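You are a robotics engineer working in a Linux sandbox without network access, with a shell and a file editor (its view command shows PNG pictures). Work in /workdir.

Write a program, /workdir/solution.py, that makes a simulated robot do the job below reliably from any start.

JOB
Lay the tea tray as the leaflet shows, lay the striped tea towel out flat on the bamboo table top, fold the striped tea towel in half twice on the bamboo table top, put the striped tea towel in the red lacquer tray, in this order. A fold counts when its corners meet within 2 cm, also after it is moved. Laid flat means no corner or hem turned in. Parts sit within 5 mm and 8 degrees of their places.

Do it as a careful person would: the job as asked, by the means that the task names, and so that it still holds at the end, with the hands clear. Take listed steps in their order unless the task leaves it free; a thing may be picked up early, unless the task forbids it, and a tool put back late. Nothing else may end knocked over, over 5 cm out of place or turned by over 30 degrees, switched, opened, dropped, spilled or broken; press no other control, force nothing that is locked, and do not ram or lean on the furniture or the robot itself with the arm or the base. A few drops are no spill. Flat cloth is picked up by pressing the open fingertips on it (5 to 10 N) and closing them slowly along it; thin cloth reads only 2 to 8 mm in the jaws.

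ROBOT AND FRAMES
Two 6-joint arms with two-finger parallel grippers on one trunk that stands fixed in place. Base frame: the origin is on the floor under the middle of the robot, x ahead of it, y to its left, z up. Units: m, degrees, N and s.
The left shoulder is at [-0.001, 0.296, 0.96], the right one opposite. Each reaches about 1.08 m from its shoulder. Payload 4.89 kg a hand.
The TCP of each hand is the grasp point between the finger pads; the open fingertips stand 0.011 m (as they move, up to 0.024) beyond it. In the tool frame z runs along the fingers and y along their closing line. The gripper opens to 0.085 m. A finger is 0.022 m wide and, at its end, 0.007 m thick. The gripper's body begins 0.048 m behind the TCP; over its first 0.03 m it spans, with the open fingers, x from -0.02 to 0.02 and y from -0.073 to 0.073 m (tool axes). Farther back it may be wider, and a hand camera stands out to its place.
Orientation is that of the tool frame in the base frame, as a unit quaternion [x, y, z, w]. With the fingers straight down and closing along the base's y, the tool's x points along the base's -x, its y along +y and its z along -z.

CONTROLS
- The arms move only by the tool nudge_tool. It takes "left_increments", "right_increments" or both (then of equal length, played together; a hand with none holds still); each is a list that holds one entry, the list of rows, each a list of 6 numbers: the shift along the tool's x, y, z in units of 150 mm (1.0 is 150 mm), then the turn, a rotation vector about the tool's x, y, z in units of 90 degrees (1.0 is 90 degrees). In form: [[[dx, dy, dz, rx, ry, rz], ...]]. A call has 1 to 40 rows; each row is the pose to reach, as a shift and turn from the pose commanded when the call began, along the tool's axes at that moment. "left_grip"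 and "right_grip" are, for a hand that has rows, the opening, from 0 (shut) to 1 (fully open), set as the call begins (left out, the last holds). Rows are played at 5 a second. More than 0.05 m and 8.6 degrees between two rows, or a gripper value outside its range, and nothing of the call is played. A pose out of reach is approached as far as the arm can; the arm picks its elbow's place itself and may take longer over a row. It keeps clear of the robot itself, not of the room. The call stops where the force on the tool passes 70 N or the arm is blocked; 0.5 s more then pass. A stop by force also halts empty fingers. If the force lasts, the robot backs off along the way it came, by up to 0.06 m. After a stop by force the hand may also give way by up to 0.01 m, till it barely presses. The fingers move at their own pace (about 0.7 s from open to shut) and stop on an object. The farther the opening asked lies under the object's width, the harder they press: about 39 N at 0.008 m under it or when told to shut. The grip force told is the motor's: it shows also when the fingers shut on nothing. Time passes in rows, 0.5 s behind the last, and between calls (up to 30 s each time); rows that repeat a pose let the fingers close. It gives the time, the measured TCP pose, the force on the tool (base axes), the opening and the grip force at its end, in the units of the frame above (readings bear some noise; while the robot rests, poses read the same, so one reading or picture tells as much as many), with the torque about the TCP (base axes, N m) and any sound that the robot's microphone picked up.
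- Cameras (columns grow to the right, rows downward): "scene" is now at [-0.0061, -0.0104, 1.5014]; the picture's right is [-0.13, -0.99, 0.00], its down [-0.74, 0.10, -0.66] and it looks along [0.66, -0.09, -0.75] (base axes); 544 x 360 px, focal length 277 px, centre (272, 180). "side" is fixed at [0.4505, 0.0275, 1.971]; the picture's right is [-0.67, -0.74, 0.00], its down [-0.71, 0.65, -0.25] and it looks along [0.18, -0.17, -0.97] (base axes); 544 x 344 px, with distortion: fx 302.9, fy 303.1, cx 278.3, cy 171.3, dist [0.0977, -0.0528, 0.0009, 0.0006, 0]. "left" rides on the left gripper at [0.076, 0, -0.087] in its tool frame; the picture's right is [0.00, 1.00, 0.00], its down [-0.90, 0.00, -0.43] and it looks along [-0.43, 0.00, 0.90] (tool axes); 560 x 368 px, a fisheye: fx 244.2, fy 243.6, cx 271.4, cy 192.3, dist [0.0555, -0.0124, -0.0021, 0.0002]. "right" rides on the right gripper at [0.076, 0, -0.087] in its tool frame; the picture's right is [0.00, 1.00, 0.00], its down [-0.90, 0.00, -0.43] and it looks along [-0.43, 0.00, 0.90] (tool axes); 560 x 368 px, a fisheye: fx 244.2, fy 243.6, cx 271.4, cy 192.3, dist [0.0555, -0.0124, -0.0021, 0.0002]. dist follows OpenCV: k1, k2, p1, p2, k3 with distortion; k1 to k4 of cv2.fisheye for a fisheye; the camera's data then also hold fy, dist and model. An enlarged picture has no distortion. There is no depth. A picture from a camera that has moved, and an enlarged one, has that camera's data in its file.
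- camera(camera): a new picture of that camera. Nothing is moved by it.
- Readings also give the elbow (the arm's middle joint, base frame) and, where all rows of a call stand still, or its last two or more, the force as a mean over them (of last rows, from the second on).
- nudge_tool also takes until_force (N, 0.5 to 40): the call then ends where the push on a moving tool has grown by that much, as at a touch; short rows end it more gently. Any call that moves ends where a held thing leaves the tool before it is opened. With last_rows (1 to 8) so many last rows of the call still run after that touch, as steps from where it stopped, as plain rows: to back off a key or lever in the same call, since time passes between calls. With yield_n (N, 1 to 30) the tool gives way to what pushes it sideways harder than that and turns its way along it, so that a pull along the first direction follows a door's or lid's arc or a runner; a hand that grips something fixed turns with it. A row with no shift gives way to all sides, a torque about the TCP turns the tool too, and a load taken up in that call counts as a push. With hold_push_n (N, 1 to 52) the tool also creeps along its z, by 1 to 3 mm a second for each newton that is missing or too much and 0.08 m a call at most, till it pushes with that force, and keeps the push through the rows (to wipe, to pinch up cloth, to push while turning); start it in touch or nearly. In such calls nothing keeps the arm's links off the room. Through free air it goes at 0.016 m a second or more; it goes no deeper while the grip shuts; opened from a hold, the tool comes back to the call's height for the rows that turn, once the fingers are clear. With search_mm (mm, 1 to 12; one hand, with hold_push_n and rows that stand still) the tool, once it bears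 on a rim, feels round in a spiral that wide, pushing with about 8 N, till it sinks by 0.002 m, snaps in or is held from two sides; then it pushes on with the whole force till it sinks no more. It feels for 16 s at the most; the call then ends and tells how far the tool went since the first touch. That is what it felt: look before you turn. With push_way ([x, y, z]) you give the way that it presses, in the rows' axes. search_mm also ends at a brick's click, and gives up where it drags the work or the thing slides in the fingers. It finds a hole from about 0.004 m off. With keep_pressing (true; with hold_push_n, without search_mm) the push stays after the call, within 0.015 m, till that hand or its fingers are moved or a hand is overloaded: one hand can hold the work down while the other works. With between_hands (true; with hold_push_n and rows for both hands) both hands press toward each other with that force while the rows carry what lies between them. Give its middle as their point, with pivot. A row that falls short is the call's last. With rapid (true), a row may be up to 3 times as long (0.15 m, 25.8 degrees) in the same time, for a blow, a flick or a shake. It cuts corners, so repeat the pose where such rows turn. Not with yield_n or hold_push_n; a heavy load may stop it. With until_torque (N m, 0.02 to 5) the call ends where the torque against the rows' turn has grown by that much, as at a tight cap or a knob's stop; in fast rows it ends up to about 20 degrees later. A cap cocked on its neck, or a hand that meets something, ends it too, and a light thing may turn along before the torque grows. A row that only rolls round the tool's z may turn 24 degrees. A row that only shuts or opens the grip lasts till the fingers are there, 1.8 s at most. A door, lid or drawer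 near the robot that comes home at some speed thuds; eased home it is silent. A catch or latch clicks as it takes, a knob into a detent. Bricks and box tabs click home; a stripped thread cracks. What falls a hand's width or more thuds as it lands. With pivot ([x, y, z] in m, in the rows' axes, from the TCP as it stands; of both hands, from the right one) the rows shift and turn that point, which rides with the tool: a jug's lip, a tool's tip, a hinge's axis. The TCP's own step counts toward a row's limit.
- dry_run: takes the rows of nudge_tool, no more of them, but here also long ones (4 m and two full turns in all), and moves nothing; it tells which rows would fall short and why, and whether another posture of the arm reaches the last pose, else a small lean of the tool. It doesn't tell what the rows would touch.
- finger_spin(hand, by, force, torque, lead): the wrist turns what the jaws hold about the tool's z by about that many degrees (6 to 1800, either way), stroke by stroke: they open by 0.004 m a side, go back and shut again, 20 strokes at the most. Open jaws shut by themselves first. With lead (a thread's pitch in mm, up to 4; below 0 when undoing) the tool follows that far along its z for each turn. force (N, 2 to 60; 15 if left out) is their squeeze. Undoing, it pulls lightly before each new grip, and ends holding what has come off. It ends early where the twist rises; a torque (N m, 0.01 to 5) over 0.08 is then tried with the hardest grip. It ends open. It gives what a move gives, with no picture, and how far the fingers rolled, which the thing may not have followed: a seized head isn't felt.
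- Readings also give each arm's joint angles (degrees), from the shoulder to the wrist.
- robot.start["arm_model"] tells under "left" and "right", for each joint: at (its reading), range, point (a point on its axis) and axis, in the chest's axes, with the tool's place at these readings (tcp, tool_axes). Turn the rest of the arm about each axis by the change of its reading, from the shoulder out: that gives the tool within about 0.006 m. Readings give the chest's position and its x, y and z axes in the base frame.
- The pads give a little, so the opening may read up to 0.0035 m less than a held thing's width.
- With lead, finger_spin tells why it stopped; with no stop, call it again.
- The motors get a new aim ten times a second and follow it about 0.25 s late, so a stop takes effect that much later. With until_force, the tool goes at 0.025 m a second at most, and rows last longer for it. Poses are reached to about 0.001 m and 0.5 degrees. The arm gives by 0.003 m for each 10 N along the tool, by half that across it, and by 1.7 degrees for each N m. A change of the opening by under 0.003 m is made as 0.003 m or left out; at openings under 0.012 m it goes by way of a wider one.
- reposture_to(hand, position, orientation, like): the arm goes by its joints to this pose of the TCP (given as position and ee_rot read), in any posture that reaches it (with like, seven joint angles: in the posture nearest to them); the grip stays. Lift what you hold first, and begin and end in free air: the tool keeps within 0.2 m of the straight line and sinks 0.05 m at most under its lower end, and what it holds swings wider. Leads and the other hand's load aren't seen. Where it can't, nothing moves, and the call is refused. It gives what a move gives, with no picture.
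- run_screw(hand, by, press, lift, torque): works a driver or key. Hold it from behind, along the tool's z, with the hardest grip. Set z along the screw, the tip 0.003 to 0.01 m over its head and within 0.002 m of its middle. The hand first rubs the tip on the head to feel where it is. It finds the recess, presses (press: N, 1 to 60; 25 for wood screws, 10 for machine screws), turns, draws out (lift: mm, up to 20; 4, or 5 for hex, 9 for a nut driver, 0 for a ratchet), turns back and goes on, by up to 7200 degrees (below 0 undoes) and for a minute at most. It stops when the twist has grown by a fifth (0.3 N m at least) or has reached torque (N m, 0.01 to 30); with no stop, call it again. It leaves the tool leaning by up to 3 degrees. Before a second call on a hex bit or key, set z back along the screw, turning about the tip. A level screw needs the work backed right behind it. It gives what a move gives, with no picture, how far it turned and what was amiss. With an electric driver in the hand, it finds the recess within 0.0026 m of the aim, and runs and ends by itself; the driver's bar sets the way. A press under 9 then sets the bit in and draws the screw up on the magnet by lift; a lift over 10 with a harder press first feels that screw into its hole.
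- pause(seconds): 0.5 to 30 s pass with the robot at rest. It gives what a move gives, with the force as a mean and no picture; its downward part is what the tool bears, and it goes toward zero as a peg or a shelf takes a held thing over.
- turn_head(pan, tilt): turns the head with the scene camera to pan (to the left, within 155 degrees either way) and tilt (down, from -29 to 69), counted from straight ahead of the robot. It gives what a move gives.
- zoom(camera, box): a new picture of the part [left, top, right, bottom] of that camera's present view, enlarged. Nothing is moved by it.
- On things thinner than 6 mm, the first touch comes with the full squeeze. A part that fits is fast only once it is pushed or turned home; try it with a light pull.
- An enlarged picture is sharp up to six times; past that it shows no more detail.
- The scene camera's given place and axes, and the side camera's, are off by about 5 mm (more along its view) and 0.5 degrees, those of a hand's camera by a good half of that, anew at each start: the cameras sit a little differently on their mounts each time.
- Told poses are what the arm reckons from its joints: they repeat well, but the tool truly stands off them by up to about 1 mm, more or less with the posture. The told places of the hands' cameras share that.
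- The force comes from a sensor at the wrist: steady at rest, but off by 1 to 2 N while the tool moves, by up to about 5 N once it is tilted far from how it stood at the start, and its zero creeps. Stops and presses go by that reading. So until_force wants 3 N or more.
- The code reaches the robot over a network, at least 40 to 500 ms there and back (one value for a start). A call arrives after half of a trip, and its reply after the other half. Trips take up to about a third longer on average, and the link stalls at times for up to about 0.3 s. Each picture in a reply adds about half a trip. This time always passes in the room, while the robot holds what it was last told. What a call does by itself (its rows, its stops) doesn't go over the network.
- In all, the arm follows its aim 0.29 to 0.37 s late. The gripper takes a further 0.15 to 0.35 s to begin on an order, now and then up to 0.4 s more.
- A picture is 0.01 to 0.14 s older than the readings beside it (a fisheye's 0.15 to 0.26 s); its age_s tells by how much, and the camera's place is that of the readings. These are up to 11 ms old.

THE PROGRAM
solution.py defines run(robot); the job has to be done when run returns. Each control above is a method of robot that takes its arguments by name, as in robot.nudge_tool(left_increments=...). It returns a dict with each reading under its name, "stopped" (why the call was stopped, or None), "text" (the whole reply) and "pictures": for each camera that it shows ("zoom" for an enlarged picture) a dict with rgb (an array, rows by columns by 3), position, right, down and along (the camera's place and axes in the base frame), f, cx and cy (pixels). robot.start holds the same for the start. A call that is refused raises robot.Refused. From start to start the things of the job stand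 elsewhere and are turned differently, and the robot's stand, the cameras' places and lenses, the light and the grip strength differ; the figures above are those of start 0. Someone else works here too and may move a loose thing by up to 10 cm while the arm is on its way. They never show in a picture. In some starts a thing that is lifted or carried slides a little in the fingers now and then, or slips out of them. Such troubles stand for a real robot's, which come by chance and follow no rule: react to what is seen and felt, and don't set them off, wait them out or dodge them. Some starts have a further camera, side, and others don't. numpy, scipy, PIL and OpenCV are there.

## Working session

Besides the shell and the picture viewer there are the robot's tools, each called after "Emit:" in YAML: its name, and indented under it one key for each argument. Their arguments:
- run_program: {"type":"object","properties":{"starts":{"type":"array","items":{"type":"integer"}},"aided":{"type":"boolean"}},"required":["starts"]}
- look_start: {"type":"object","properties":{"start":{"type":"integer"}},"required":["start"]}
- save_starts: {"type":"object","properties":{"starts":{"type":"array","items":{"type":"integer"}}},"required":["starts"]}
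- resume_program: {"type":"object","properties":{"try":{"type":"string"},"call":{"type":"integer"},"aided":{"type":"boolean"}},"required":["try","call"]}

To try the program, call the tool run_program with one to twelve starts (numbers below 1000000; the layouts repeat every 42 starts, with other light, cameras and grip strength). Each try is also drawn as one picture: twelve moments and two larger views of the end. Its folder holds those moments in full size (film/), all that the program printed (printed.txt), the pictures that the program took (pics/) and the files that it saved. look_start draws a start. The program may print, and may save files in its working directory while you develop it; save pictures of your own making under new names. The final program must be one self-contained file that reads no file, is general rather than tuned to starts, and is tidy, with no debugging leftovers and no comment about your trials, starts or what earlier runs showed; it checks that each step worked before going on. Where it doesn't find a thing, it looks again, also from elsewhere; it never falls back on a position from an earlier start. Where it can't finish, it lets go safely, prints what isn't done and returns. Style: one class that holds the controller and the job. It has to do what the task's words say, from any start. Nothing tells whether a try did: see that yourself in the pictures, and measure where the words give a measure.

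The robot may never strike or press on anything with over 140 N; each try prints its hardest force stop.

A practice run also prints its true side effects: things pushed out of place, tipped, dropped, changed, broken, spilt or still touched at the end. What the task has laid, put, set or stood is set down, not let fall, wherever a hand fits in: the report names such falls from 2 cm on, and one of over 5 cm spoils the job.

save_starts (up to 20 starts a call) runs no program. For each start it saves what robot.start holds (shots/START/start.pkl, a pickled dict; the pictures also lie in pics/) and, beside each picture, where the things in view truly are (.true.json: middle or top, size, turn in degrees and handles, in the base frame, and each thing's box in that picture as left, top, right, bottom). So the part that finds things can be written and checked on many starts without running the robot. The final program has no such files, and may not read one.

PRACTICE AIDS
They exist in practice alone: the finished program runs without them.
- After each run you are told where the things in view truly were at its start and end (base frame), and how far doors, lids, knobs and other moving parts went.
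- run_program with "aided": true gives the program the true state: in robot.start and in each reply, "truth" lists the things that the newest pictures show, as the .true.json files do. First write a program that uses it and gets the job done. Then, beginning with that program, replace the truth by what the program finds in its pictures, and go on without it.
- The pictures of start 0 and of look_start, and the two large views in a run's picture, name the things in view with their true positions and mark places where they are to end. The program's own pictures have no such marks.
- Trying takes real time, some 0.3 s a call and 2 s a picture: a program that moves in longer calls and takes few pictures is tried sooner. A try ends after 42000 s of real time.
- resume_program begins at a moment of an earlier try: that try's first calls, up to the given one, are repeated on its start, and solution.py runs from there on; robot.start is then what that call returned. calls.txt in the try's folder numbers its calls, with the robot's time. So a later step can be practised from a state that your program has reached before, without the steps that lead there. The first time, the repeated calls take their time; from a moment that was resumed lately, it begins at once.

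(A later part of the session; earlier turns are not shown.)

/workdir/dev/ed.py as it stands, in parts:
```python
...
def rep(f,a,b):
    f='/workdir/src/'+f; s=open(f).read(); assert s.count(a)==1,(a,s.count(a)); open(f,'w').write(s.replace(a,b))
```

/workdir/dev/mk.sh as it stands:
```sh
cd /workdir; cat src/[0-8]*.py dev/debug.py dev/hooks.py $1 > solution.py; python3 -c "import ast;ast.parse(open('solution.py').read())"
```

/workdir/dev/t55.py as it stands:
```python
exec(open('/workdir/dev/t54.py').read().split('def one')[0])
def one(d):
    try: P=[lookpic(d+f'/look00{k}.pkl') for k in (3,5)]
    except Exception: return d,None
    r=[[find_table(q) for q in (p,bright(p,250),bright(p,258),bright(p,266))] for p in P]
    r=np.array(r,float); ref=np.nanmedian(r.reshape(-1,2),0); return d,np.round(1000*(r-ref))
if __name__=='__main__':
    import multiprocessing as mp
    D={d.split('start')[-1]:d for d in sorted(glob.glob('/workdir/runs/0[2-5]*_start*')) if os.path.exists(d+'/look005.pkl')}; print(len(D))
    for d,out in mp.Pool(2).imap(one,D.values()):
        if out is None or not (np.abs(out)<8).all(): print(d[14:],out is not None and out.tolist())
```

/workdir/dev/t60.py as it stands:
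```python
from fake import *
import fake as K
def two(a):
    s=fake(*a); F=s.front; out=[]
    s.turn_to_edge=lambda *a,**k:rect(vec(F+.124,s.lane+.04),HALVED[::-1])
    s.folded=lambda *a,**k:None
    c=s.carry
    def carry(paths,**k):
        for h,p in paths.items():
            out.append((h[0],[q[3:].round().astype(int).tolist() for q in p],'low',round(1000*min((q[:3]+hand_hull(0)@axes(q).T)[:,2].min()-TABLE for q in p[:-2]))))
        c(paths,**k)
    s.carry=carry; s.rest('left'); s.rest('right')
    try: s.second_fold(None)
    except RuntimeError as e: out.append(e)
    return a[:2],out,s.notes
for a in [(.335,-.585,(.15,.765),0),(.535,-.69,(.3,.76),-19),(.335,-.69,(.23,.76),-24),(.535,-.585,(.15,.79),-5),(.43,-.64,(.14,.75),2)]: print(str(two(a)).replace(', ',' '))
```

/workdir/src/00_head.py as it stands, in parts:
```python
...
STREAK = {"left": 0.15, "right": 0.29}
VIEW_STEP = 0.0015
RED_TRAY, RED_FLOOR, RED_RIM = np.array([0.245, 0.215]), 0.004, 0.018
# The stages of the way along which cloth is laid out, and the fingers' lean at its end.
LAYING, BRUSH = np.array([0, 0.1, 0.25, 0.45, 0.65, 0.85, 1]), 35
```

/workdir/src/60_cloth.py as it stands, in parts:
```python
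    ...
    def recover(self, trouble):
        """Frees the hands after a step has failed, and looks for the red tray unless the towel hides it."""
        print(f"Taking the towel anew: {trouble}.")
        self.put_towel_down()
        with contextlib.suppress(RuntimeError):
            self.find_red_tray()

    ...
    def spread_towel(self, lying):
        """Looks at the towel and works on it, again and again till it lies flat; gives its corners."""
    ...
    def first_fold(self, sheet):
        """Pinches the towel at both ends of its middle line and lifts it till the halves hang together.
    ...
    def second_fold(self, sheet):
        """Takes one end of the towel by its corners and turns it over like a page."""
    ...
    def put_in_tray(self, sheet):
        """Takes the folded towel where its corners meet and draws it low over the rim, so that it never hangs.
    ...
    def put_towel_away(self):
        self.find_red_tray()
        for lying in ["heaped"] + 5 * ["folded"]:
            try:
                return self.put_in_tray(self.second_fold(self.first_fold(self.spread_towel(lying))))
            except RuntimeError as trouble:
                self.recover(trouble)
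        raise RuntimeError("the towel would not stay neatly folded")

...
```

```bash
cd /workdir/dev; cat > p_tmp.py <<'EOF'
from ed import *
rep('60_cloth.py','''        for lying in ["heaped"] + 5 * ["folded"]:
            try:
                return self.put_in_tray(self.second_fold(self.first_fold(self.spread_towel(lying))))
            except RuntimeError as trouble:
                self.recover(trouble)
''','''        for lying in ["heaped"] + 9 * ["folded"]:
            try:
                return self.put_in_tray(self.second_fold(self.first_fold(self.spread_towel(lying))))
            except RuntimeError as trouble:
                self.recover(trouble)
            if self.now["time_s"] > PATIENCE:
                break
''')
rep('00_head.py','''VIEW_STEP = 0.0015
''','''VIEW_STEP = 0.0015
# After so many seconds the towel isn't begun anew.
PATIENCE = 3600
''')
EOF
python3 p_tmp.py; cd ..; sh dev/mk.sh dev/e25.py; cd dev; python3 t32.py | cut -c1-100; python3 t60.py | cut -c1-400; cd ..; sh dev/mk.sh dev/e25.py; python3 dev/t40.py 29 | tail -1
```

```text
((0.335, -0.585, (0.15, 0.765), 0), None, set(), {('room', 'right', 'second_fold', 'scoop'): (0.004)
((0.535, -0.69, (0.3, 0.76), -19), None, set(), {('room', 'right', 'second_fold', 'scoop'): (0.002),
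((0.335, -0.69, (0.23, 0.76), -24), None, set(), {('room', 'right', 'second_fold', 'scoop'): (0.004)
((0.535, -0.585, (0.15, 0.79), -5), None, set(), {('room', 'right', 'second_fold', 'scoop'): (0.002)
((0.38, -0.585, (0.31, 0.8), 18), None, set(), {('room', 'right', 'second_fold', 'scoop'): (0.002), 
((0.38, -0.64, (0.14, 0.75), 2), None, set(), {('room', 'right', 'second_fold', 'scoop'): (0.002), (
((0.485, -0.64, (0.3, 0.76), -3), None, set(), {('room', 'right', 'second_fold', 'scoop'): (0.002), 
((0.535, -0.635, (0.3, 0.8), 18), None, set(), {('room', 'right', 'second_fold', 'scoop'): (0.002), 
((0.335 -0.585) [('l' [[-159 3 -51] [-108 2 -63] [-82 1 -64] [-56 1 -61] [-14 0 -40] [-5 0 -35]] 'low' 50) ('r' [[-19 -1 52] [-67 1 66] [-91 1 66] [-115 1 63] [-155 0 40] [-163 0 35]] 'low' 50)] set())
((0.535 -0.69) [('l' [[-159 3 -51] [-108 2 -63] [-82 1 -64] [-56 1 -61] [-14 0 -40] [-5 0 -35]] 'low' 50) ('r' [[-19 2 56] [-67 1 66] [-91 1 66] [-115 1 63] [-155 0 40] [-163 0 35]] 'low' 50)] set())
((0.335 -0.69) [('l' [[-159 3 -51] [-108 2 -63] [-82 1 -64] [-56 1 -61] [-14 0 -40] [-5 0 -35]] 'low' 50) ('r' [[-19 2 56] [-67 1 66] [-91 1 66] [-115 1 63] [-155 0 40] [-163 0 35]] 'low' 50)] set())
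((0.535 -0.585) [('l' [[-159 3 -51] [-108 2 -63] [-82 1 -64] [-56 1 -61] [-14 0 -40] [-5 0 -35]] 'low' 50) ('r' [[-19 2 56] [-67 1 66] [-91 1 66] [-115 1 63] [-155 0 40] [-163 0 35]] 'low' 50)] set())
((0.43 -0.64) [('l' [[-159 3 -51] [-108 2 -63] [-82 1 -64] [-56 1 -61] [-14 0 -40] [-5 0 -35]] 'low' 50) ('r' [[-19 2 56] [-67 1 66] [-91 1 66] [-115 1 63] [-155 0 40] [-163 0 35]] 'low' 50)] set())
[113|0s|16] put_towel_down [] -> None
```

```bash
cd /workdir; timeout 280 python3 dev/t55.py 2>&1 | tail -8 | cut -c1-300; timeout 280 python3 dev/t54.py 053 059 2>&1 | tail -12 | cut -c1-300
```

```text
55
053_start60 [('parts', [(True, 'tllccccc', (0.0)), (True, 'tllccccc', (0.0)), (True, 'tllccccc', (0.01)), (True, 'tllccccc', (0.0))])]
059_start128 [('093', [(0.214), (0.211), (0.211), (0.153)])]
059_start136 [('parts', [(True, 'tllccc', (-0.0)), (True, 'tllccc', (-0.0)), (True, 'tllccc', (0.01)), (True, 'tllccc', (-0.0))])]
059_start141 [('parts', [(True, 'tlccc', (0.0)), (True, 'tlccc', (0.0)), (True, 'tlccc', (0.0)), (True, 'tlccc', (-0.03))])]
059_start145 [('table', 1, [[11, 8], [9, 6], [9, 6], [9, 6]])]
059_start168 [('parts', [(True, 'tllcccc', (-0.04)), (True, 'tllcccc', (0.0)), (True, 'tllcccc', (0.0)), (True, 'tllcccc', (-0.03))]), ('131', [(0.222), (0.224), (0.224), (0.189)]), ('146', [(0.402), (0.423), (0.423), (0.245)]), ('159', [(0.31), (0.312), (0.312), (0.232)])]
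059_start179 [('parts', [(True, 'tllccc', (0.01)), (True, 'tllcccc', (0.01)), (True, 'tllcccc', (0.0)), (True, 'tllcccc', (0.01))])]
059_start188 [('parts', [(True, 'tllccc', (0.0)), (True, 'tllcccc', (0.0)), (True, 'tllcccc', (0.0)), (True, 'tllcccc', (-0.0))])]
059_start199 [('parts', [(True, 'tlccccc', (-0.0)), (True, 'tlccccc', (-0.0)), (True, 'tlccccc', (0.0)), (True, 'tlcccc', (-0.0))]), ('142', [(0.816), (0.817), (0.817), (0.8)])]
059_start61 [('parts', [(True, 'tllcccc', (-0.02)), (True, 'tlllcccc', (0.0)), (True, 'tlllcccc', (0.0)), (True, 'tlllcccc', (0.0))]), ('097', [(0.198), (0.196), (0.196), (0.177)])]
059_start84 [('parts', [(True, 'tllllccccc', (0.0)), (True, 'tllllccccc', (0.0)), (True, 'tllllccccc', (0.0)), (True, 'tllllcccc', (0.0))])]
059_start85 [('parts', [(True, 'tlllccccc', (0.0)), (True, 'tlllcccc', (-0.05)), (True, 'tlllcccc', (-0.04)), (True, 'tlllccc', (0.0))]), ('127', [(0.51), (0.509), (0.511), (0.498)])]
```

```bash
cd /workdir; cat dev/t55.py; cat dev/t54.py; cat src/20_vision.py | head -110; ls dev/t*.py | tr '\n' ' '; cat dev/t6.py
```

```text
exec(open('/workdir/dev/t54.py').read().split('def one')[0])
def one(d):
    try: P=[lookpic(d+f'/look00{k}.pkl') for k in (3,5)]
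    except Exception: return d,None
    r=[[find_table(q) for q in (p,bright(p,250),bright(p,258),bright(p,266))] for p in P]
    r=np.array(r,float); ref=np.nanmedian(r.reshape(-1,2),0); return d,np.round(1000*(r-ref))
if __name__=='__main__':
    import multiprocessing as mp
    D={d.split('start')[-1]:d for d in sorted(glob.glob('/workdir/runs/0[2-5]*_start*')) if os.path.exists(d+'/look005.pkl')}; print(len(D))
    for d,out in mp.Pool(2).imap(one,D.values()):
        if out is None or not (np.abs(out)<8).all(): print(d[14:],out is not None and out.tolist())
# vision under simulated overexposure
exec(open('/workdir/dev/util.py').read())
import os,collections
def bright(p,R,warm=1.0):
    q=dict(p); w=wood_colour(p['rgb'],p['mask']); g=R/w[0]*np.array([1,warm,warm**2])
    q['rgb']=np.clip(p['rgb']*g,0,255).astype(np.uint8); return prep(q)
VAR=[(245,1),(262,1),(250,.94)]
def one(d):
    fs=sorted(glob.glob(d+'/look*.pkl')); st=sorted(glob.glob(d+'/state*.pkl')); out=[]
    if not st: return d,out
    S=pickle.load(open(st[0],'rb')); F,W=S['front'],S['wall']
    P=[lookpic(f) for f in fs[:2]]
    f=lambda e:[None if a is None else int(1000*(a-b)) for a,b in zip(e,(F,W))]
    for k,p in enumerate(P):
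        r=[f(find_table(q)) for q in [p]+[bright(p,*v) for v in VAR]]
        if any(v is None or abs(v)>9 for x in r for v in x): out.append(('table',k,r))
    p=P[1]; r=[]
    for q in [p]+[bright(p,*v) for v in VAR]:
        t=find_tea_tray(q); r.append((t is not None,''.join(k[0] for k,_ in find_parts(q,vec(F,S['back']-.02,W,W+.9))),round(find_leaflet(q,S['tray'][0]+.07)-S['back'],2)))
    if len(set(r))>1: out.append(('parts',r))
    n=0
    for fn in fs:
        p=pickle.load(open(fn,'rb'))
        if p['tag']=='survey' and n<3:
            n+=1; p=lookpic(fn); r=[round(covered(towel_view(q,vec(F+.2,S['lane']+.03),.31,F,S['back'])),3) for q in [p]+[bright(p,*v) for v in VAR]]
            if np.ptp(r)>.012: out.append((fn[-7:-4],r))
        elif p['tag']=='find_red_tray':
            p=lookpic(fn); r=[find_red_tray(q,vec(F+.22,W+.68)) for q in [p]+[bright(p,*v) for v in VAR]]
            if r[0] and any(x is None or norm(x[0]-r[0][0])>.003 for x in r): out.append(('red',fn[-7:-4],[x and round(1000*norm(x[0]-r[0][0])) for x in r]))
    return d,out
if __name__=='__main__':
    import multiprocessing as mp
    D=[d for pat in sys.argv[1:] for d in sorted(glob.glob(f'/workdir/runs/{pat}_start*'))]
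    for d,out in mp.Pool(2).imap(one,D):
        if out: print(d[14:],str(out).replace('np.float64',''))


def project(pic, points):
    """Pixels at which a picture shows points of the base frame."""
    d = np.asarray(points, float) - pic["position"]
    x, y, z = d @ pic["right"], d @ pic["down"], d @ pic["along"]
    if pic.get("model") == "fisheye":
        r = np.maximum(np.hypot(x, y), 1e-9)
        t = np.minimum(np.arctan2(r, z), 1.5)
        scale = t * (1 + sum(k * t ** (2 * i + 2) for i, k in enumerate(pic["dist"]))) / r
    else:
        scale = 1 / np.maximum(z, 1e-3)
    return np.stack([pic["cx"] + pic["f"] * x * scale,
                     pic["cy"] + pic.get("fy", pic["f"]) * y * scale], -1) - 0.5


def finger_blocks(opening):
    """The fingers and the palm as convex blocks of points, in the tool's axes."""
    sections = finger_sections(opening)
    blocks = [[(a * (x + 0.001), side * y, z + 0.002) for z, x, y0, y1 in pair
               for a in (-1, 1) for y in (y0 - 0.003, y1 + 0.004)]
              for side in (-1, 1) for pair in zip(sections, sections[1:])]
    blocks.append([(x, y, z) for x in (-0.032, 0.034) for y in (-0.04, 0.04) for z in (-0.056, -0.08)])
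    return np.array(blocks)


def unhidden(pic, blocks):
    """Mask of the pixels that show the room and not one of the convex blocks."""
    mask = np.ones(pic["rgb"].shape[:2], np.uint8)
    if pic.get("model") == "fisheye":
        mask = cv2.circle(mask * 0, (int(pic["cx"]), int(pic["cy"])), int(1.08 * pic["f"]), 1, -1)
    for block in blocks:
        pixels = np.clip(project(pic, block), -1e4, 1e4)
        cv2.fillConvexPoly(mask, cv2.convexHull(pixels.astype(np.int32)), 0)
    return mask


def wood_colour(rgb, mask):
    """The bamboo's colour in a picture: the reference for all other colours in it."""
    c = rgb[::3, ::3][mask[::3, ::3] > 0].astype(np.float32) + 1
    r, g, b = c.T
    wood = (r > 70) & (g / r > 0.6) & ((g / r < 0.95) | (r > GLARE)) & (b / g < 0.8)
    clear = wood & (r < GLARE)
    if clear.sum() < 50:
        return np.median(c[wood] if wood.any() else c, axis=0)
    return np.median(c[clear] / b[clear, None], axis=0) * np.median(b[wood])


def toned(rgb, mask):
    """A picture's colours as multiples of the bamboo's. Overexposed bamboo gets its own colour back."""
    tone = (rgb.astype(np.float32) + 1) / wood_colour(rgb, mask)
    green, blue = hues(tone)
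    glaring = (rgb[..., 0] > GLARE) & (green > -0.03) & (blue < np.interp(rgb[..., 1], (GLARE - 5, GLARE + 7), (0.15, 0.29)))
    tone[glaring] = tone[glaring, 2:]
    return tone


def sample(pic, points):
    """Colours (as multiples of the bamboo's) at a 2-D array of points, and which of them are in view."""
    uv = np.clip(project(pic, points), -1e4, 1e4).astype(np.float32)
    seen = cv2.remap(pic["mask"], uv, None, cv2.INTER_NEAREST) > 0
    return cv2.remap(pic["tone"], uv, None, cv2.INTER_LINEAR, borderMode=cv2.BORDER_REPLICATE), seen


def grid(centre, half, step, z):
    """A level grid of points; its first index runs along x, its second along y."""
    hx, hy = (np.round(np.broadcast_to(half, 2) / step)).astype(int)
    x, y = np.mgrid[-hx:hx + 1, -hy:hy + 1] * step
    return np.stack([x + centre[0], y + centre[1], np.full(x.shape, z)], -1)


def remounted(pic, mount):
    """The picture with its camera shifted (m) and turned (rad) in the camera's own axes."""
    C = np.stack([pic["right"], pic["down"], pic["along"]], 1)
    right, below, along = (C @ cv2.Rodrigues(mount[3:])[0]).T
    return {**pic, "position": pic["position"] + C @ mount[:3], "right": right, "down": below, "along": along}


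def hues(tone):
    """How much greener than red, and how much bluer than green, a colour is than the bamboo."""
    light = np.log(tone + 0.02)
    return light[..., 1] - light[..., 0], light[..., 2] - light[..., 1]


def clay_share(tone):
    green, blue = hues(tone)
    return np.clip((0.5 * blue - green) / 0.22, 0, 1)


def materials(tone):
    green, blue = hues(tone)
    return {"wood": (np.abs(green) < 0.09) & (blue + green < 0.22) & (blue < 0.16),
            "pale": (green > 0.09) & (green < 0.3) & (blue + green > 0.26),
            "teal": (green > 0.31) & (blue > 0.2),
            "clay": (0.5 * blue - green > 0.12) & (green < -0.04),
            "red": green < -0.2}


def disc(radius):
    n = int(np.ceil(radius))
    return (np.hypot(*np.mgrid[-n:n + 1, -n:n + 1]) <= radius).astype(np.uint8)


def grown(mask, radius):
    change = cv2.dilate if radius > 0 else cv2.erode
    return change(mask.astype(np.uint8), disc(abs(radius))) > 0


def largest(mask, weight=None):
    """The connected part of a mask with the most pixels, or the most weight."""
dev/t1.py dev/t10.py dev/t11.py dev/t12.py dev/t13.py dev/t14.py dev/t15.py dev/t16.py dev/t17.py dev/t18.py dev/t19.py dev/t2.py dev/t20.py dev/t21.py dev/t22.py dev/t23.py dev/t24.py dev/t25.py dev/t26.py dev/t27.py dev/t28.py dev/t29.py dev/t3.py dev/t30.py dev/t31.py dev/t32.py dev/t33.py dev/t34.py dev/t35.py dev/t36.py dev/t37.py dev/t38.py dev/t39.py dev/t4.py dev/t40.py dev/t41.py dev/t42.py dev/t43.py dev/t44.py dev/t45.py dev/t46.py dev/t47.py dev/t48.py dev/t49.py dev/t5.py dev/t50.py dev/t51.py dev/t52.py dev/t53.py dev/t54.py dev/t55.py dev/t56.py dev/t57.py dev/t58.py dev/t59.py dev/t6.py dev/t60.py dev/t61.py dev/t62.py dev/t63.py dev/t7.py dev/t8.py dev/t9.py exec(open('dev/util.py').read())
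import time
N={'teapot':'clay teapot','lid':'teapot lid','cup':'small tea cup'}
for r in ('006_start27','006_start10','006_start5'):
    S=looks(r,'survey'); tr=S[0]['truth']; T=tr['bamboo table top'][0]['top']
    print(r,'table',T[0]-.345,T[1]-.465)
    for p in S:
        t0=time.time(); e=find_table(p); tray=find_tea_tray(p); P=find_parts(p,vec(T[0]-.345,T[0]+.04,T[1]-.465,T[1]+.465))
        print(e,tray,[(k,int(1000*min(norm(f[:2]-t['centre'][:2]) for t in tr[N[k]]))) for k,f in P],round(time.time()-t0,2))
    m,tray=fit_mount(looks(r,'cal'),tray); print(m*1000,tray)
    for tag,k in (('pot','teapot'),('lid','lid'),('cup','cup')):
        p=remounted(looks(r,tag)[0],m); c=vec(tr[N[k]][0]['centre'][:2],.74)
        f=measure_part(p,k,c+[.005,.004,0]); print(k,(f-c)*1000,(measure_part(p,k,c,held=True)-c)*1000)
        if k=='teapot': print(tr[N[k]][0]['yaw']+180,find_spout([p],f),find_spout([remounted(S[0],m)],f),find_spout([remounted(S[1],m)],f))
for i in range(32):
    tr=truth(i); T=[t['top'] for t in tr if 'bamboo' in t['name']]
    if not T: continue
    T=T[0]; out=[]
    for h in ('right','scene'):
        p=startpic(i,h); e=find_table(p); out.append([None if a is None else int(1000*(a-b)) for a,b in zip(e,(T[0]-.345,T[1]-.465))])
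    print(i,out,end='; ')
```

```bash
cd /workdir; grep -c PATIENCE src/*.py | tr '\n' ' '; sh dev/mk.sh dev/e25.py; tail -22 solution.py | head -8; ls runs | tail -5; cp -r src src_065
```

```text
src/00_head.py:1 src/10_geom.py:0 src/20_vision.py:0 src/25_teavision.py:0 src/30_clothvision.py:0 src/40_ctrl.py:0 src/50_tea.py:0 src/60_cloth.py:1 src/90_run.py:0     try: TeaJob.scoop(s,c,w)
    finally: peek(s,'faces',list(c),.06)
Dev.scoop=scoop
LIMIT=5400
def closeup(s,spot):
    old,s.tag=s.tag,'close'
    s.rest('right')
    s.travel({'left':s.leaned('left',vec(spot[0]+.056,spot[1],TABLE+.1))},TABLE+.09,grip=OPEN)
060_start199
061_start136
062_start136
063_start136
064_start136
```

Emit:
run_program:
  starts: [86,87,88,91,93,95,96,100,103,107,111,112]
  aided: true

```text
start 86: the program ran to its end; ended at 2218 s after 851 calls; force stops 0; side effects: none; picture: runs/065_start86/film.png
truly, at the start (base frame, m): clay teapot middle [0.604, -0.493, 0.767], turned -87.0 degrees; teapot lid middle [0.5, -0.543, 0.754], turned -34.0 degrees; small tea cup middle [0.503, -0.316, 0.756], turned -95.0 degrees; small tea cup middle [0.572, -0.366, 0.756], turned -180.0 degrees; small tea cup middle [0.616, -0.247, 0.756], turned -159.0 degrees; striped tea towel middle [0.78, -0.132, 0.759], its own corners [[0.768, -0.011, 0.741], [0.74, -0.129, 0.742], [0.78, -0.25, 0.741], [0.836, -0.078, 0.76]], 22% lying open; bamboo table top top [0.784, -0.12, 0.74], turned -90.0 degrees; towel tray top [0.639, 0.199, 0.744], turned -103.0 degrees; red lacquer tray middle [0.639, 0.199, 0.749], turned -103.0 degrees; tea tray middle [0.734, -0.435, 0.751], turned -90.0 degrees
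truly, at the end (base frame, m): clay teapot middle [0.736, -0.494, 0.785], turned -90.0 degrees; teapot lid middle [0.738, -0.494, 0.82], turned -35.0 degrees; small tea cup middle [0.702, -0.356, 0.774], turned -96.0 degrees; small tea cup middle [0.761, -0.388, 0.774], turned -179.0 degrees; small tea cup middle [0.701, -0.419, 0.774], turned -159.0 degrees; striped tea towel middle [0.635, -0.121, 0.743], its own corners [[0.444, 0.012, 0.745], [0.792, 0.014, 0.749], [0.791, -0.268, 0.76], [0.503, -0.267, 0.755]], 84% lying open; bamboo table top top [0.784, -0.12, 0.74], turned -90.0 degrees; towel tray top [0.639, 0.199, 0.744], turned -103.0 degrees; red lacquer tray middle [0.639, 0.199, 0.749], turned -103.0 degrees

start 87: the program ran to its end; ended at 764 s after 334 calls; force stops 0; side effects: none; picture: runs/065_start87/film.png
truly, at the start (base frame, m): clay teapot middle [0.504, -0.56, 0.767], turned -89.0 degrees; teapot lid middle [0.438, -0.346, 0.754], turned 131.0 degrees; small tea cup middle [0.512, -0.445, 0.756], turned 67.0 degrees; small tea cup middle [0.432, -0.44, 0.756], turned -9.0 degrees; small tea cup middle [0.501, -0.226, 0.756], turned 33.0 degrees; striped tea towel middle [0.705, -0.121, 0.763], its own corners [[0.72, -0.003, 0.741], [0.67, -0.123, 0.741], [0.677, -0.247, 0.741], [0.837, -0.104, 0.741]], 26% lying open; bamboo table top top [0.734, -0.17, 0.74], turned -90.0 degrees; towel tray top [0.545, 0.129, 0.744], turned -88.0 degrees; red lacquer tray middle [0.545, 0.129, 0.749], turned -88.0 degrees; tea tray middle [0.684, -0.485, 0.751], turned -90.0 degrees
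truly, at the end (base frame, m): clay teapot middle [0.684, -0.544, 0.785], turned -90.0 degrees; teapot lid middle [0.683, -0.544, 0.82], turned 131.0 degrees; small tea cup middle [0.71, -0.436, 0.774], turned 66.0 degrees; small tea cup middle [0.651, -0.467, 0.774], turned -9.0 degrees; small tea cup middle [0.651, -0.404, 0.774], turned 33.0 degrees; striped tea towel middle [0.549, 0.133, 0.748], its own corners [[0.61, 0.22, 0.745], [0.604, 0.224, 0.749], [0.618, 0.222, 0.748], [0.607, 0.22, 0.751]], 26% lying open; bamboo table top top [0.734, -0.17, 0.74], turned -90.0 degrees; towel tray top [0.545, 0.129, 0.744], turned -88.0 degrees; red lacquer tray middle [0.545, 0.129, 0.749], turned -88.0 degrees; tea tray middle [0.684, -0.485, 0.751], turned -90.0 degrees

start 88: the program ran to its end; ended at 816 s after 293 calls; force stops 0; side effects: none; picture: runs/065_start88/film.png
truly, at the start (base frame, m): clay teapot middle [0.586, -0.478, 0.767], turned -97.0 degrees; teapot lid middle [0.486, -0.519, 0.754], turned 23.0 degrees; small tea cup middle [0.546, -0.186, 0.756], turned 105.0 degrees; small tea cup middle [0.608, -0.259, 0.756], turned -179.0 degrees; small tea cup middle [0.708, -0.26, 0.756], turned -96.0 degrees; striped tea towel middle [0.73, -0.127, 0.762], its own corners [[0.754, -0.006, 0.741], [0.693, -0.125, 0.741], [0.723, -0.236, 0.741], [0.776, -0.078, 0.764]], 21% lying open; bamboo table top top [0.784, -0.12, 0.74], turned -90.0 degrees; towel tray top [0.717, 0.201, 0.744], turned -95.0 degrees; red lacquer tray middle [0.717, 0.201, 0.749], turned -95.0 degrees; tea tray middle [0.734, -0.435, 0.751], turned -90.0 degrees
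truly, at the end (base frame, m): clay teapot middle [0.736, -0.494, 0.785], turned -89.0 degrees; teapot lid middle [0.737, -0.495, 0.82], turned 23.0 degrees; small tea cup middle [0.701, -0.356, 0.774], turned 105.0 degrees; small tea cup middle [0.7, -0.418, 0.774], turned -179.0 degrees; small tea cup middle [0.761, -0.388, 0.774], turned -95.0 degrees; striped tea towel middle [0.724, 0.206, 0.748], its own corners [[0.796, 0.29, 0.748], [0.798, 0.288, 0.747], [0.8, 0.284, 0.746], [0.794, 0.283, 0.745]], 26% lying open; bamboo table top top [0.784, -0.12, 0.74], turned -90.0 degrees; towel tray top [0.717, 0.201, 0.744], turned -95.0 degrees; red lacquer tray middle [0.717, 0.201, 0.749], turned -95.0 degrees; tea tray middle [0.734, -0.435, 0.751], turned -90.0 degrees

start 91: the program ran to its end; ended at 771 s after 335 calls; force stops 0; side effects: none; picture: runs/065_start91/film.png
truly, at the start (base frame, m): clay teapot middle [0.611, -0.481, 0.767], turned -93.0 degrees; teapot lid middle [0.524, -0.516, 0.754], turned 176.0 degrees; small tea cup middle [0.524, -0.408, 0.756], turned 121.0 degrees; small tea cup middle [0.594, -0.199, 0.756], turned -47.0 degrees; small tea cup middle [0.571, -0.313, 0.756], turned -130.0 degrees; striped tea towel middle [0.741, -0.169, 0.759], its own corners [[0.749, -0.056, 0.741], [0.702, -0.162, 0.741], [0.732, -0.285, 0.741], [0.846, -0.081, 0.741]], 27% lying open; bamboo table top top [0.784, -0.12, 0.74], turned -90.0 degrees; towel tray top [0.665, 0.193, 0.744], turned -81.0 degrees; red lacquer tray middle [0.665, 0.193, 0.749], turned -81.0 degrees; tea tray middle [0.734, -0.435, 0.751], turned -90.0 degrees
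truly, at the end (base frame, m): clay teapot middle [0.733, -0.495, 0.785], turned -90.0 degrees; teapot lid middle [0.733, -0.495, 0.82], turned 176.0 degrees; small tea cup middle [0.759, -0.387, 0.774], turned 122.0 degrees; small tea cup middle [0.7, -0.418, 0.774], turned -47.0 degrees; small tea cup middle [0.7, -0.355, 0.774], turned -127.0 degrees; striped tea towel middle [0.674, 0.194, 0.749], its own corners [[0.714, 0.288, 0.768], [0.717, 0.288, 0.767], [0.72, 0.288, 0.766], [0.712, 0.279, 0.745]], 26% lying open; bamboo table top top [0.784, -0.12, 0.74], turned -90.0 degrees; towel tray top [0.665, 0.193, 0.744], turned -81.0 degrees; red lacquer tray middle [0.665, 0.193, 0.749], turned -81.0 degrees; tea tray middle [0.734, -0.435, 0.751], turned -90.0 degrees

start 93: the program ran to its end; ended at 830 s after 340 calls; force stops 0; side effects: none; picture: runs/065_start93/film.png
truly, at the start (base frame, m): clay teapot middle [0.602, -0.446, 0.767], turned -84.0 degrees; teapot lid middle [0.516, -0.447, 0.754], turned -68.0 degrees; small tea cup middle [0.49, -0.362, 0.756], turned -81.0 degrees; small tea cup middle [0.643, -0.216, 0.756], turned 89.0 degrees; small tea cup middle [0.526, -0.222, 0.756], turned -35.0 degrees; striped tea towel middle [0.667, -0.064, 0.761], its own corners [[0.662, 0.049, 0.741], [0.632, -0.071, 0.741], [0.688, -0.179, 0.741], [0.764, 0.015, 0.774]], 23% lying open; bamboo table top top [0.784, -0.12, 0.74], turned -90.0 degrees; towel tray top [0.696, 0.198, 0.744], turned -98.0 degrees; red lacquer tray middle [0.696, 0.198, 0.749], turned -98.0 degrees; tea tray middle [0.734, -0.435, 0.751], turned -90.0 degrees
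truly, at the end (base frame, m): clay teapot middle [0.734, -0.494, 0.785], turned -90.0 degrees; teapot lid middle [0.734, -0.494, 0.82], turned -68.0 degrees; small tea cup middle [0.701, -0.419, 0.774], turned -82.0 degrees; small tea cup middle [0.761, -0.387, 0.774], turned 88.0 degrees; small tea cup middle [0.699, -0.357, 0.774], turned -34.0 degrees; striped tea towel middle [0.701, 0.199, 0.749], its own corners [[0.78, 0.278, 0.75], [0.771, 0.277, 0.746], [0.784, 0.268, 0.755], [0.784, 0.266, 0.747]], 26% lying open; bamboo table top top [0.784, -0.12, 0.74], turned -90.0 degrees; towel tray top [0.696, 0.198, 0.744], turned -98.0 degrees; red lacquer tray middle [0.696, 0.198, 0.749], turned -98.0 degrees; tea tray middle [0.734, -0.435, 0.751], turned -90.0 degrees

start 95: the program ran to its end; ended at 804 s after 337 calls; force stops 0; side effects: none; picture: runs/065_start95/film.png
truly, at the start (base frame, m): clay teapot middle [0.569, -0.492, 0.767], turned -92.0 degrees; teapot lid middle [0.475, -0.537, 0.754], turned 150.0 degrees; small tea cup middle [0.521, -0.37, 0.756], turned -5.0 degrees; small tea cup middle [0.493, -0.226, 0.756], turned -169.0 degrees; small tea cup middle [0.609, -0.314, 0.756], turned -73.0 degrees; striped tea towel middle [0.639, -0.099, 0.761], its own corners [[0.674, 0.008, 0.741], [0.6, -0.09, 0.741], [0.616, -0.218, 0.741], [0.745, -0.041, 0.741]], 24% lying open; bamboo table top top [0.784, -0.12, 0.74], turned -90.0 degrees; towel tray top [0.645, 0.168, 0.744], turned -83.0 degrees; red lacquer tray middle [0.645, 0.168, 0.749], turned -83.0 degrees; tea tray middle [0.734, -0.435, 0.751], turned -90.0 degrees
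truly, at the end (base frame, m): clay teapot middle [0.734, -0.495, 0.785], turned -90.0 degrees; teapot lid middle [0.733, -0.495, 0.82], turned 151.0 degrees; small tea cup middle [0.701, -0.417, 0.774], turned -5.0 degrees; small tea cup middle [0.7, -0.355, 0.774], turned -165.0 degrees; small tea cup middle [0.759, -0.387, 0.774], turned -73.0 degrees; striped tea towel middle [0.648, 0.174, 0.748], its own corners [[0.713, 0.262, 0.746], [0.706, 0.262, 0.745], [0.703, 0.266, 0.756], [0.707, 0.268, 0.746]], 26% lying open; bamboo table top top [0.784, -0.12, 0.74], turned -90.0 degrees; towel tray top [0.645, 0.168, 0.744], turned -83.0 degrees; red lacquer tray middle [0.645, 0.168, 0.749], turned -83.0 degrees; tea tray middle [0.734, -0.435, 0.751], turned -90.0 degrees

start 96: the program ran to its end; ended at 606 s after 264 calls; force stops 0; side effects: none; picture: runs/065_start96/film.png
truly, at the start (base frame, m): clay teapot middle [0.595, -0.522, 0.767], turned -85.0 degrees; teapot lid middle [0.5, -0.485, 0.754], turned 109.0 degrees; small tea cup middle [0.499, -0.274, 0.756], turned -19.0 degrees; small tea cup middle [0.484, -0.382, 0.756], turned 6.0 degrees; small tea cup middle [0.602, -0.37, 0.756], turned -97.0 degrees; striped tea towel middle [0.748, -0.158, 0.758], its own corners [[0.764, -0.031, 0.741], [0.705, -0.145, 0.742], [0.754, -0.277, 0.741], [0.803, -0.103, 0.754]], 24% lying open; bamboo table top top [0.784, -0.12, 0.74], turned -90.0 degrees; towel tray top [0.649, 0.164, 0.744], turned -88.0 degrees; red lacquer tray middle [0.649, 0.164, 0.749], turned -88.0 degrees; tea tray middle [0.734, -0.435, 0.751], turned -90.0 degrees
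truly, at the end (base frame, m): clay teapot middle [0.733, -0.494, 0.785], turned -90.0 degrees; teapot lid middle [0.732, -0.494, 0.82], turned 109.0 degrees; small tea cup middle [0.7, -0.356, 0.774], turned -18.0 degrees; small tea cup middle [0.699, -0.419, 0.774], turned 6.0 degrees; small tea cup middle [0.76, -0.386, 0.774], turned -98.0 degrees; striped tea towel middle [0.652, 0.168, 0.748], its own corners [[0.722, 0.254, 0.749], [0.715, 0.253, 0.747], [0.714, 0.255, 0.758], [0.714, 0.255, 0.75]], 26% lying open; bamboo table top top [0.784, -0.12, 0.74], turned -90.0 degrees; towel tray top [0.649, 0.165, 0.744], turned -88.0 degrees; red lacquer tray middle [0.649, 0.165, 0.749], turned -88.0 degrees; tea tray middle [0.734, -0.435, 0.751], turned -90.0 degrees

start 100: the program ran to its end; ended at 876 s after 354 calls; force stops 0; side effects: none; picture: runs/065_start100/film.png
truly, at the start (base frame, m): clay teapot middle [0.594, -0.468, 0.767], turned -88.0 degrees; teapot lid middle [0.497, -0.507, 0.754], turned -124.0 degrees; small tea cup middle [0.496, -0.425, 0.756], turned -100.0 degrees; small tea cup middle [0.528, -0.216, 0.756], turned -176.0 degrees; small tea cup middle [0.685, -0.263, 0.756], turned 53.0 degrees; striped tea towel middle [0.694, -0.056, 0.761], its own corners [[0.688, 0.055, 0.741], [0.654, -0.061, 0.742], [0.687, -0.172, 0.741], [0.7, 0.007, 0.77]], 19% lying open; bamboo table top top [0.784, -0.12, 0.74], turned -90.0 degrees; towel tray top [0.66, 0.197, 0.744], turned -88.0 degrees; red lacquer tray middle [0.66, 0.197, 0.749], turned -88.0 degrees; tea tray middle [0.734, -0.435, 0.751], turned -90.0 degrees
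truly, at the end (base frame, m): clay teapot middle [0.734, -0.496, 0.785], turned -89.0 degrees; teapot lid middle [0.734, -0.496, 0.82], turned -124.0 degrees; small tea cup middle [0.699, -0.418, 0.774], turned -95.0 degrees; small tea cup middle [0.7, -0.354, 0.774], turned -176.0 degrees; small tea cup middle [0.759, -0.388, 0.774], turned 53.0 degrees; striped tea towel middle [0.662, 0.199, 0.748], its own corners [[0.726, 0.286, 0.745], [0.724, 0.287, 0.755], [0.722, 0.289, 0.757], [0.716, 0.289, 0.758]], 26% lying open; bamboo table top top [0.784, -0.12, 0.74], turned -90.0 degrees; towel tray top [0.66, 0.197, 0.744], turned -88.0 degrees; red lacquer tray middle [0.66, 0.197, 0.749], turned -88.0 degrees; tea tray middle [0.734, -0.435, 0.751], turned -90.0 degrees

start 103: the program ran to its end; ended at 672 s after 274 calls; force stops 0; side effects: none; picture: runs/065_start103/film.png
truly, at the start (base frame, m): clay teapot middle [0.632, -0.494, 0.767], turned -88.0 degrees; teapot lid middle [0.543, -0.584, 0.754], turned -86.0 degrees; small tea cup middle [0.542, -0.481, 0.756], turned 132.0 degrees; small tea cup middle [0.615, -0.229, 0.756], turned 90.0 degrees; small tea cup middle [0.611, -0.332, 0.756], turned -23.0 degrees; striped tea towel middle [0.734, -0.141, 0.761], its own corners [[0.762, -0.027, 0.741], [0.686, -0.136, 0.741], [0.709, -0.246, 0.741], [0.781, -0.075, 0.741]], 20% lying open; bamboo table top top [0.834, -0.17, 0.74], turned -90.0 degrees; towel tray top [0.64, 0.129, 0.744], turned -89.0 degrees; red lacquer tray middle [0.64, 0.129, 0.749], turned -89.0 degrees
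truly, at the end (base frame, m): clay teapot middle [0.783, -0.546, 0.785], turned -91.0 degrees; teapot lid middle [0.781, -0.545, 0.82], turned -86.0 degrees; small tea cup middle [0.75, -0.467, 0.774], turned 132.0 degrees; small tea cup middle [0.75, -0.405, 0.774], turned 92.0 degrees; small tea cup middle [0.809, -0.437, 0.774], turned -23.0 degrees; striped tea towel middle [0.636, 0.135, 0.748], its own corners [[0.711, 0.217, 0.745], [0.709, 0.218, 0.752], [0.706, 0.22, 0.752], [0.695, 0.221, 0.753]], 26% lying open; bamboo table top top [0.834, -0.17, 0.74], turned -90.0 degrees; towel tray top [0.64, 0.129, 0.744], turned -89.0 degrees; red lacquer tray middle [0.64, 0.129, 0.749], turned -89.0 degrees; tea tray middle [0.784, -0.485, 0.751], turned -90.0 degrees

start 107: the program ran to its end; ended at 1597 s after 679 calls; force stops 0; side effects: none; picture: runs/065_start107/film.png
truly, at the start (base frame, m): clay teapot middle [0.646, -0.538, 0.767], turned -79.0 degrees; teapot lid middle [0.537, -0.574, 0.754], turned 32.0 degrees; small tea cup middle [0.528, -0.496, 0.756], turned -93.0 degrees; small tea cup middle [0.617, -0.422, 0.756], turned -87.0 degrees; small tea cup middle [0.625, -0.276, 0.756], turned -49.0 degrees; striped tea towel middle [0.7, -0.121, 0.759], its own corners [[0.733, -0.01, 0.741], [0.658, -0.117, 0.741], [0.634, -0.225, 0.741], [0.821, -0.155, 0.741]], 24% lying open; bamboo table top top [0.834, -0.17, 0.74], turned -90.0 degrees; towel tray top [0.733, 0.145, 0.744], turned -91.0 degrees; red lacquer tray middle [0.733, 0.145, 0.749], turned -91.0 degrees; tea tray middle [0.784, -0.485, 0.751], turned -90.0 degrees
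truly, at the end (base frame, m): clay teapot middle [0.784, -0.546, 0.785], turned -90.0 degrees; teapot lid middle [0.784, -0.545, 0.82], turned 32.0 degrees; small tea cup middle [0.75, -0.47, 0.774], turned -93.0 degrees; small tea cup middle [0.811, -0.438, 0.774], turned -87.0 degrees; small tea cup middle [0.751, -0.408, 0.774], turned -49.0 degrees; striped tea towel middle [0.738, 0.146, 0.749], its own corners [[0.809, 0.22, 0.749], [0.812, 0.226, 0.753], [0.813, 0.23, 0.755], [0.804, 0.229, 0.757]], 27% lying open; bamboo table top top [0.834, -0.17, 0.74], turned -90.0 degrees; towel tray top [0.733, 0.145, 0.744], turned -91.0 degrees; red lacquer tray middle [0.733, 0.145, 0.749], turned -91.0 degrees; tea tray middle [0.784, -0.485, 0.751], turned -90.0 degrees

start 111: the program ran to its end; ended at 652 s after 290 calls; force stops 0; side effects: none; picture: runs/065_start111/film.png
truly, at the start (base frame, m): clay teapot middle [0.587, -0.589, 0.767], turned -121.0 degrees; teapot lid middle [0.465, -0.662, 0.754], turned -166.0 degrees; small tea cup middle [0.48, -0.55, 0.756], turned 99.0 degrees; small tea cup middle [0.543, -0.259, 0.756], turned 128.0 degrees; small tea cup middle [0.591, -0.427, 0.756], turned 79.0 degrees; striped tea towel middle [0.683, -0.184, 0.76], its own corners [[0.679, -0.062, 0.741], [0.641, -0.175, 0.741], [0.681, -0.297, 0.741], [0.739, -0.103, 0.761]], 25% lying open; bamboo table top top [0.784, -0.22, 0.74], turned -90.0 degrees; towel tray top [0.666, 0.101, 0.744], turned -99.0 degrees; red lacquer tray middle [0.666, 0.101, 0.749], turned -99.0 degrees; tea tray middle [0.734, -0.535, 0.751], turned -90.0 degrees
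truly, at the end (base frame, m): clay teapot middle [0.733, -0.596, 0.785], turned -90.0 degrees; teapot lid middle [0.733, -0.597, 0.82], turned -165.0 degrees; small tea cup middle [0.701, -0.521, 0.774], turned 99.0 degrees; small tea cup middle [0.7, -0.457, 0.774], turned 129.0 degrees; small tea cup middle [0.759, -0.489, 0.774], turned 80.0 degrees; striped tea towel middle [0.668, 0.106, 0.748], its own corners [[0.749, 0.178, 0.745], [0.744, 0.181, 0.752], [0.742, 0.185, 0.752], [0.732, 0.186, 0.754]], 26% lying open; bamboo table top top [0.784, -0.22, 0.74], turned -90.0 degrees; towel tray top [0.666, 0.101, 0.744], turned -99.0 degrees; red lacquer tray middle [0.666, 0.101, 0.749], turned -99.0 degrees; tea tray middle [0.734, -0.535, 0.751], turned -90.0 degrees

start 112: the program ran to its end; ended at 675 s after 280 calls; force stops 0; side effects: none; picture: runs/065_start112/film.png
truly, at the start (base frame, m): clay teapot middle [0.659, -0.525, 0.767], turned -83.0 degrees; teapot lid middle [0.552, -0.587, 0.754], turned 0.0 degrees; small tea cup middle [0.547, -0.46, 0.756], turned -78.0 degrees; small tea cup middle [0.54, -0.303, 0.756], turned 109.0 degrees; small tea cup middle [0.632, -0.27, 0.756], turned 166.0 degrees; striped tea towel middle [0.744, -0.143, 0.758], its own corners [[0.784, -0.031, 0.741], [0.702, -0.133, 0.741], [0.735, -0.252, 0.741], [0.865, -0.089, 0.762]], 27% lying open; bamboo table top top [0.834, -0.17, 0.74], turned -90.0 degrees; towel tray top [0.656, 0.153, 0.744], turned -94.0 degrees; red lacquer tray middle [0.656, 0.153, 0.749], turned -94.0 degrees; tea tray middle [0.784, -0.485, 0.751], turned -90.0 degrees
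truly, at the end (base frame, m): clay teapot middle [0.785, -0.544, 0.785], turned -91.0 degrees; teapot lid middle [0.784, -0.544, 0.82], turned 0.0 degrees; small tea cup middle [0.809, -0.437, 0.774], turned -78.0 degrees; small tea cup middle [0.75, -0.405, 0.774], turned 108.0 degrees; small tea cup middle [0.752, -0.468, 0.774], turned 165.0 degrees; striped tea towel middle [0.66, 0.165, 0.748], its own corners [[0.741, 0.237, 0.745], [0.738, 0.241, 0.75], [0.738, 0.243, 0.752], [0.732, 0.243, 0.753]], 26% lying open; bamboo table top top [0.834, -0.17, 0.74], turned -90.0 degrees; towel tray top [0.656, 0.153, 0.744], turned -94.0 degrees; red lacquer tray middle [0.656, 0.153, 0.749], turned -94.0 degrees; tea tray middle [0.784, -0.485, 0.751], turned -90.0 degrees
```

```bash
cd /workdir; python3 dev/f5.py 065 | cut -c1-900
```

```text
86: TEA@92 D O [133: the towel has left the fingers.] p D O [181: the towel has left the fingers.] p [198: the towel has left the fingers.] p D p D [258: the towel has left the fingers.] p D O F flat@322 s s s flat@349 h16/12 h19/14 h20/11 q13 q11 q18/13 q18/13 q18/12X [454: the towel came to lie untidily in the] p p p D O flat@517 s s s flat@544 O F flat@582 s flat@593 h12 h12 h13 q14 q12 q23/11 [679: the fingers missed the towel's end.] p p p D O F flat@764 s flat@775 h33/32X [790: the fold came out uneven.] p p p D O KeyError: 'time'
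87: TEA@163 D O F flat@221 h12 h12 h13 q13 q13 q15 q14 TEA@331 **END@332 1287s**
     
88: TEA@92 D p D O F flat@178 s flat@189 h8 h8 h9 q7 q7 q10 q8 TEA@290 **END@291 1642s**
     
91: TEA@104 D O F D O F flat@220 s flat@231 h8 h9 h7 q11 q9 q19/11 q25/12 TEA@332 **END@333 1653s**
     
93: TEA@92 D O D p D p D O F flat@236 h12 h12 h16/5 q23/20 q22/19 q29/15 q18/17 TEA@337 **END@338 1858s**
     
95: TEA@104 D O D O D O F flat@222 s flat@233 h12 h11 h20/3 q11 q10 q13 q15 TEA@334 **END@335 1767s**
     
96: TEA@92 D O F flat@150 h8 h8 h10 q8 q9 q10 q10 q12 TEA@261 **END@262 1202s**
     
100: TEA@92 D O D O F flat@180 s flat@191 O F flat@229 s flat@240 h14 h15 h15 q15 q15 q17/10 q18/10 q17/10 TEA@351 **END@352 1830s**
     
103: TEA@92 D O F flat@150 s flat@161 h12 h11 h12 q19/17 q20/18 q21/17 q22/17 q18/16 TEA@271 **END@272 1272s**
     
107: TEA@92 D O F flat@150 h12 h11 h12 q14 q14 q17/14 q15X [245: the towel came to lie untidily in the] p p p p p D O D O D O D O F O F flat@492 s s D O F flat@564 s flat@575 h19/9 h19/9 h20/10 q10 q9 q17/6 q13 TEA@676 **END@677 3700s**
     
111: TEA@107 D O F flat@165 s flat@176 h15 h15 h15 q21/18 q22/19 q25/19 q27/20 q21/19 TEA@287 **END@288 1220s**
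     
112: TEA@107 D O F flat@165 s flat@176 h14 h14 h14 q12 q12 q23/14 q13 TEA@277 **END@278 1287s**
     
```

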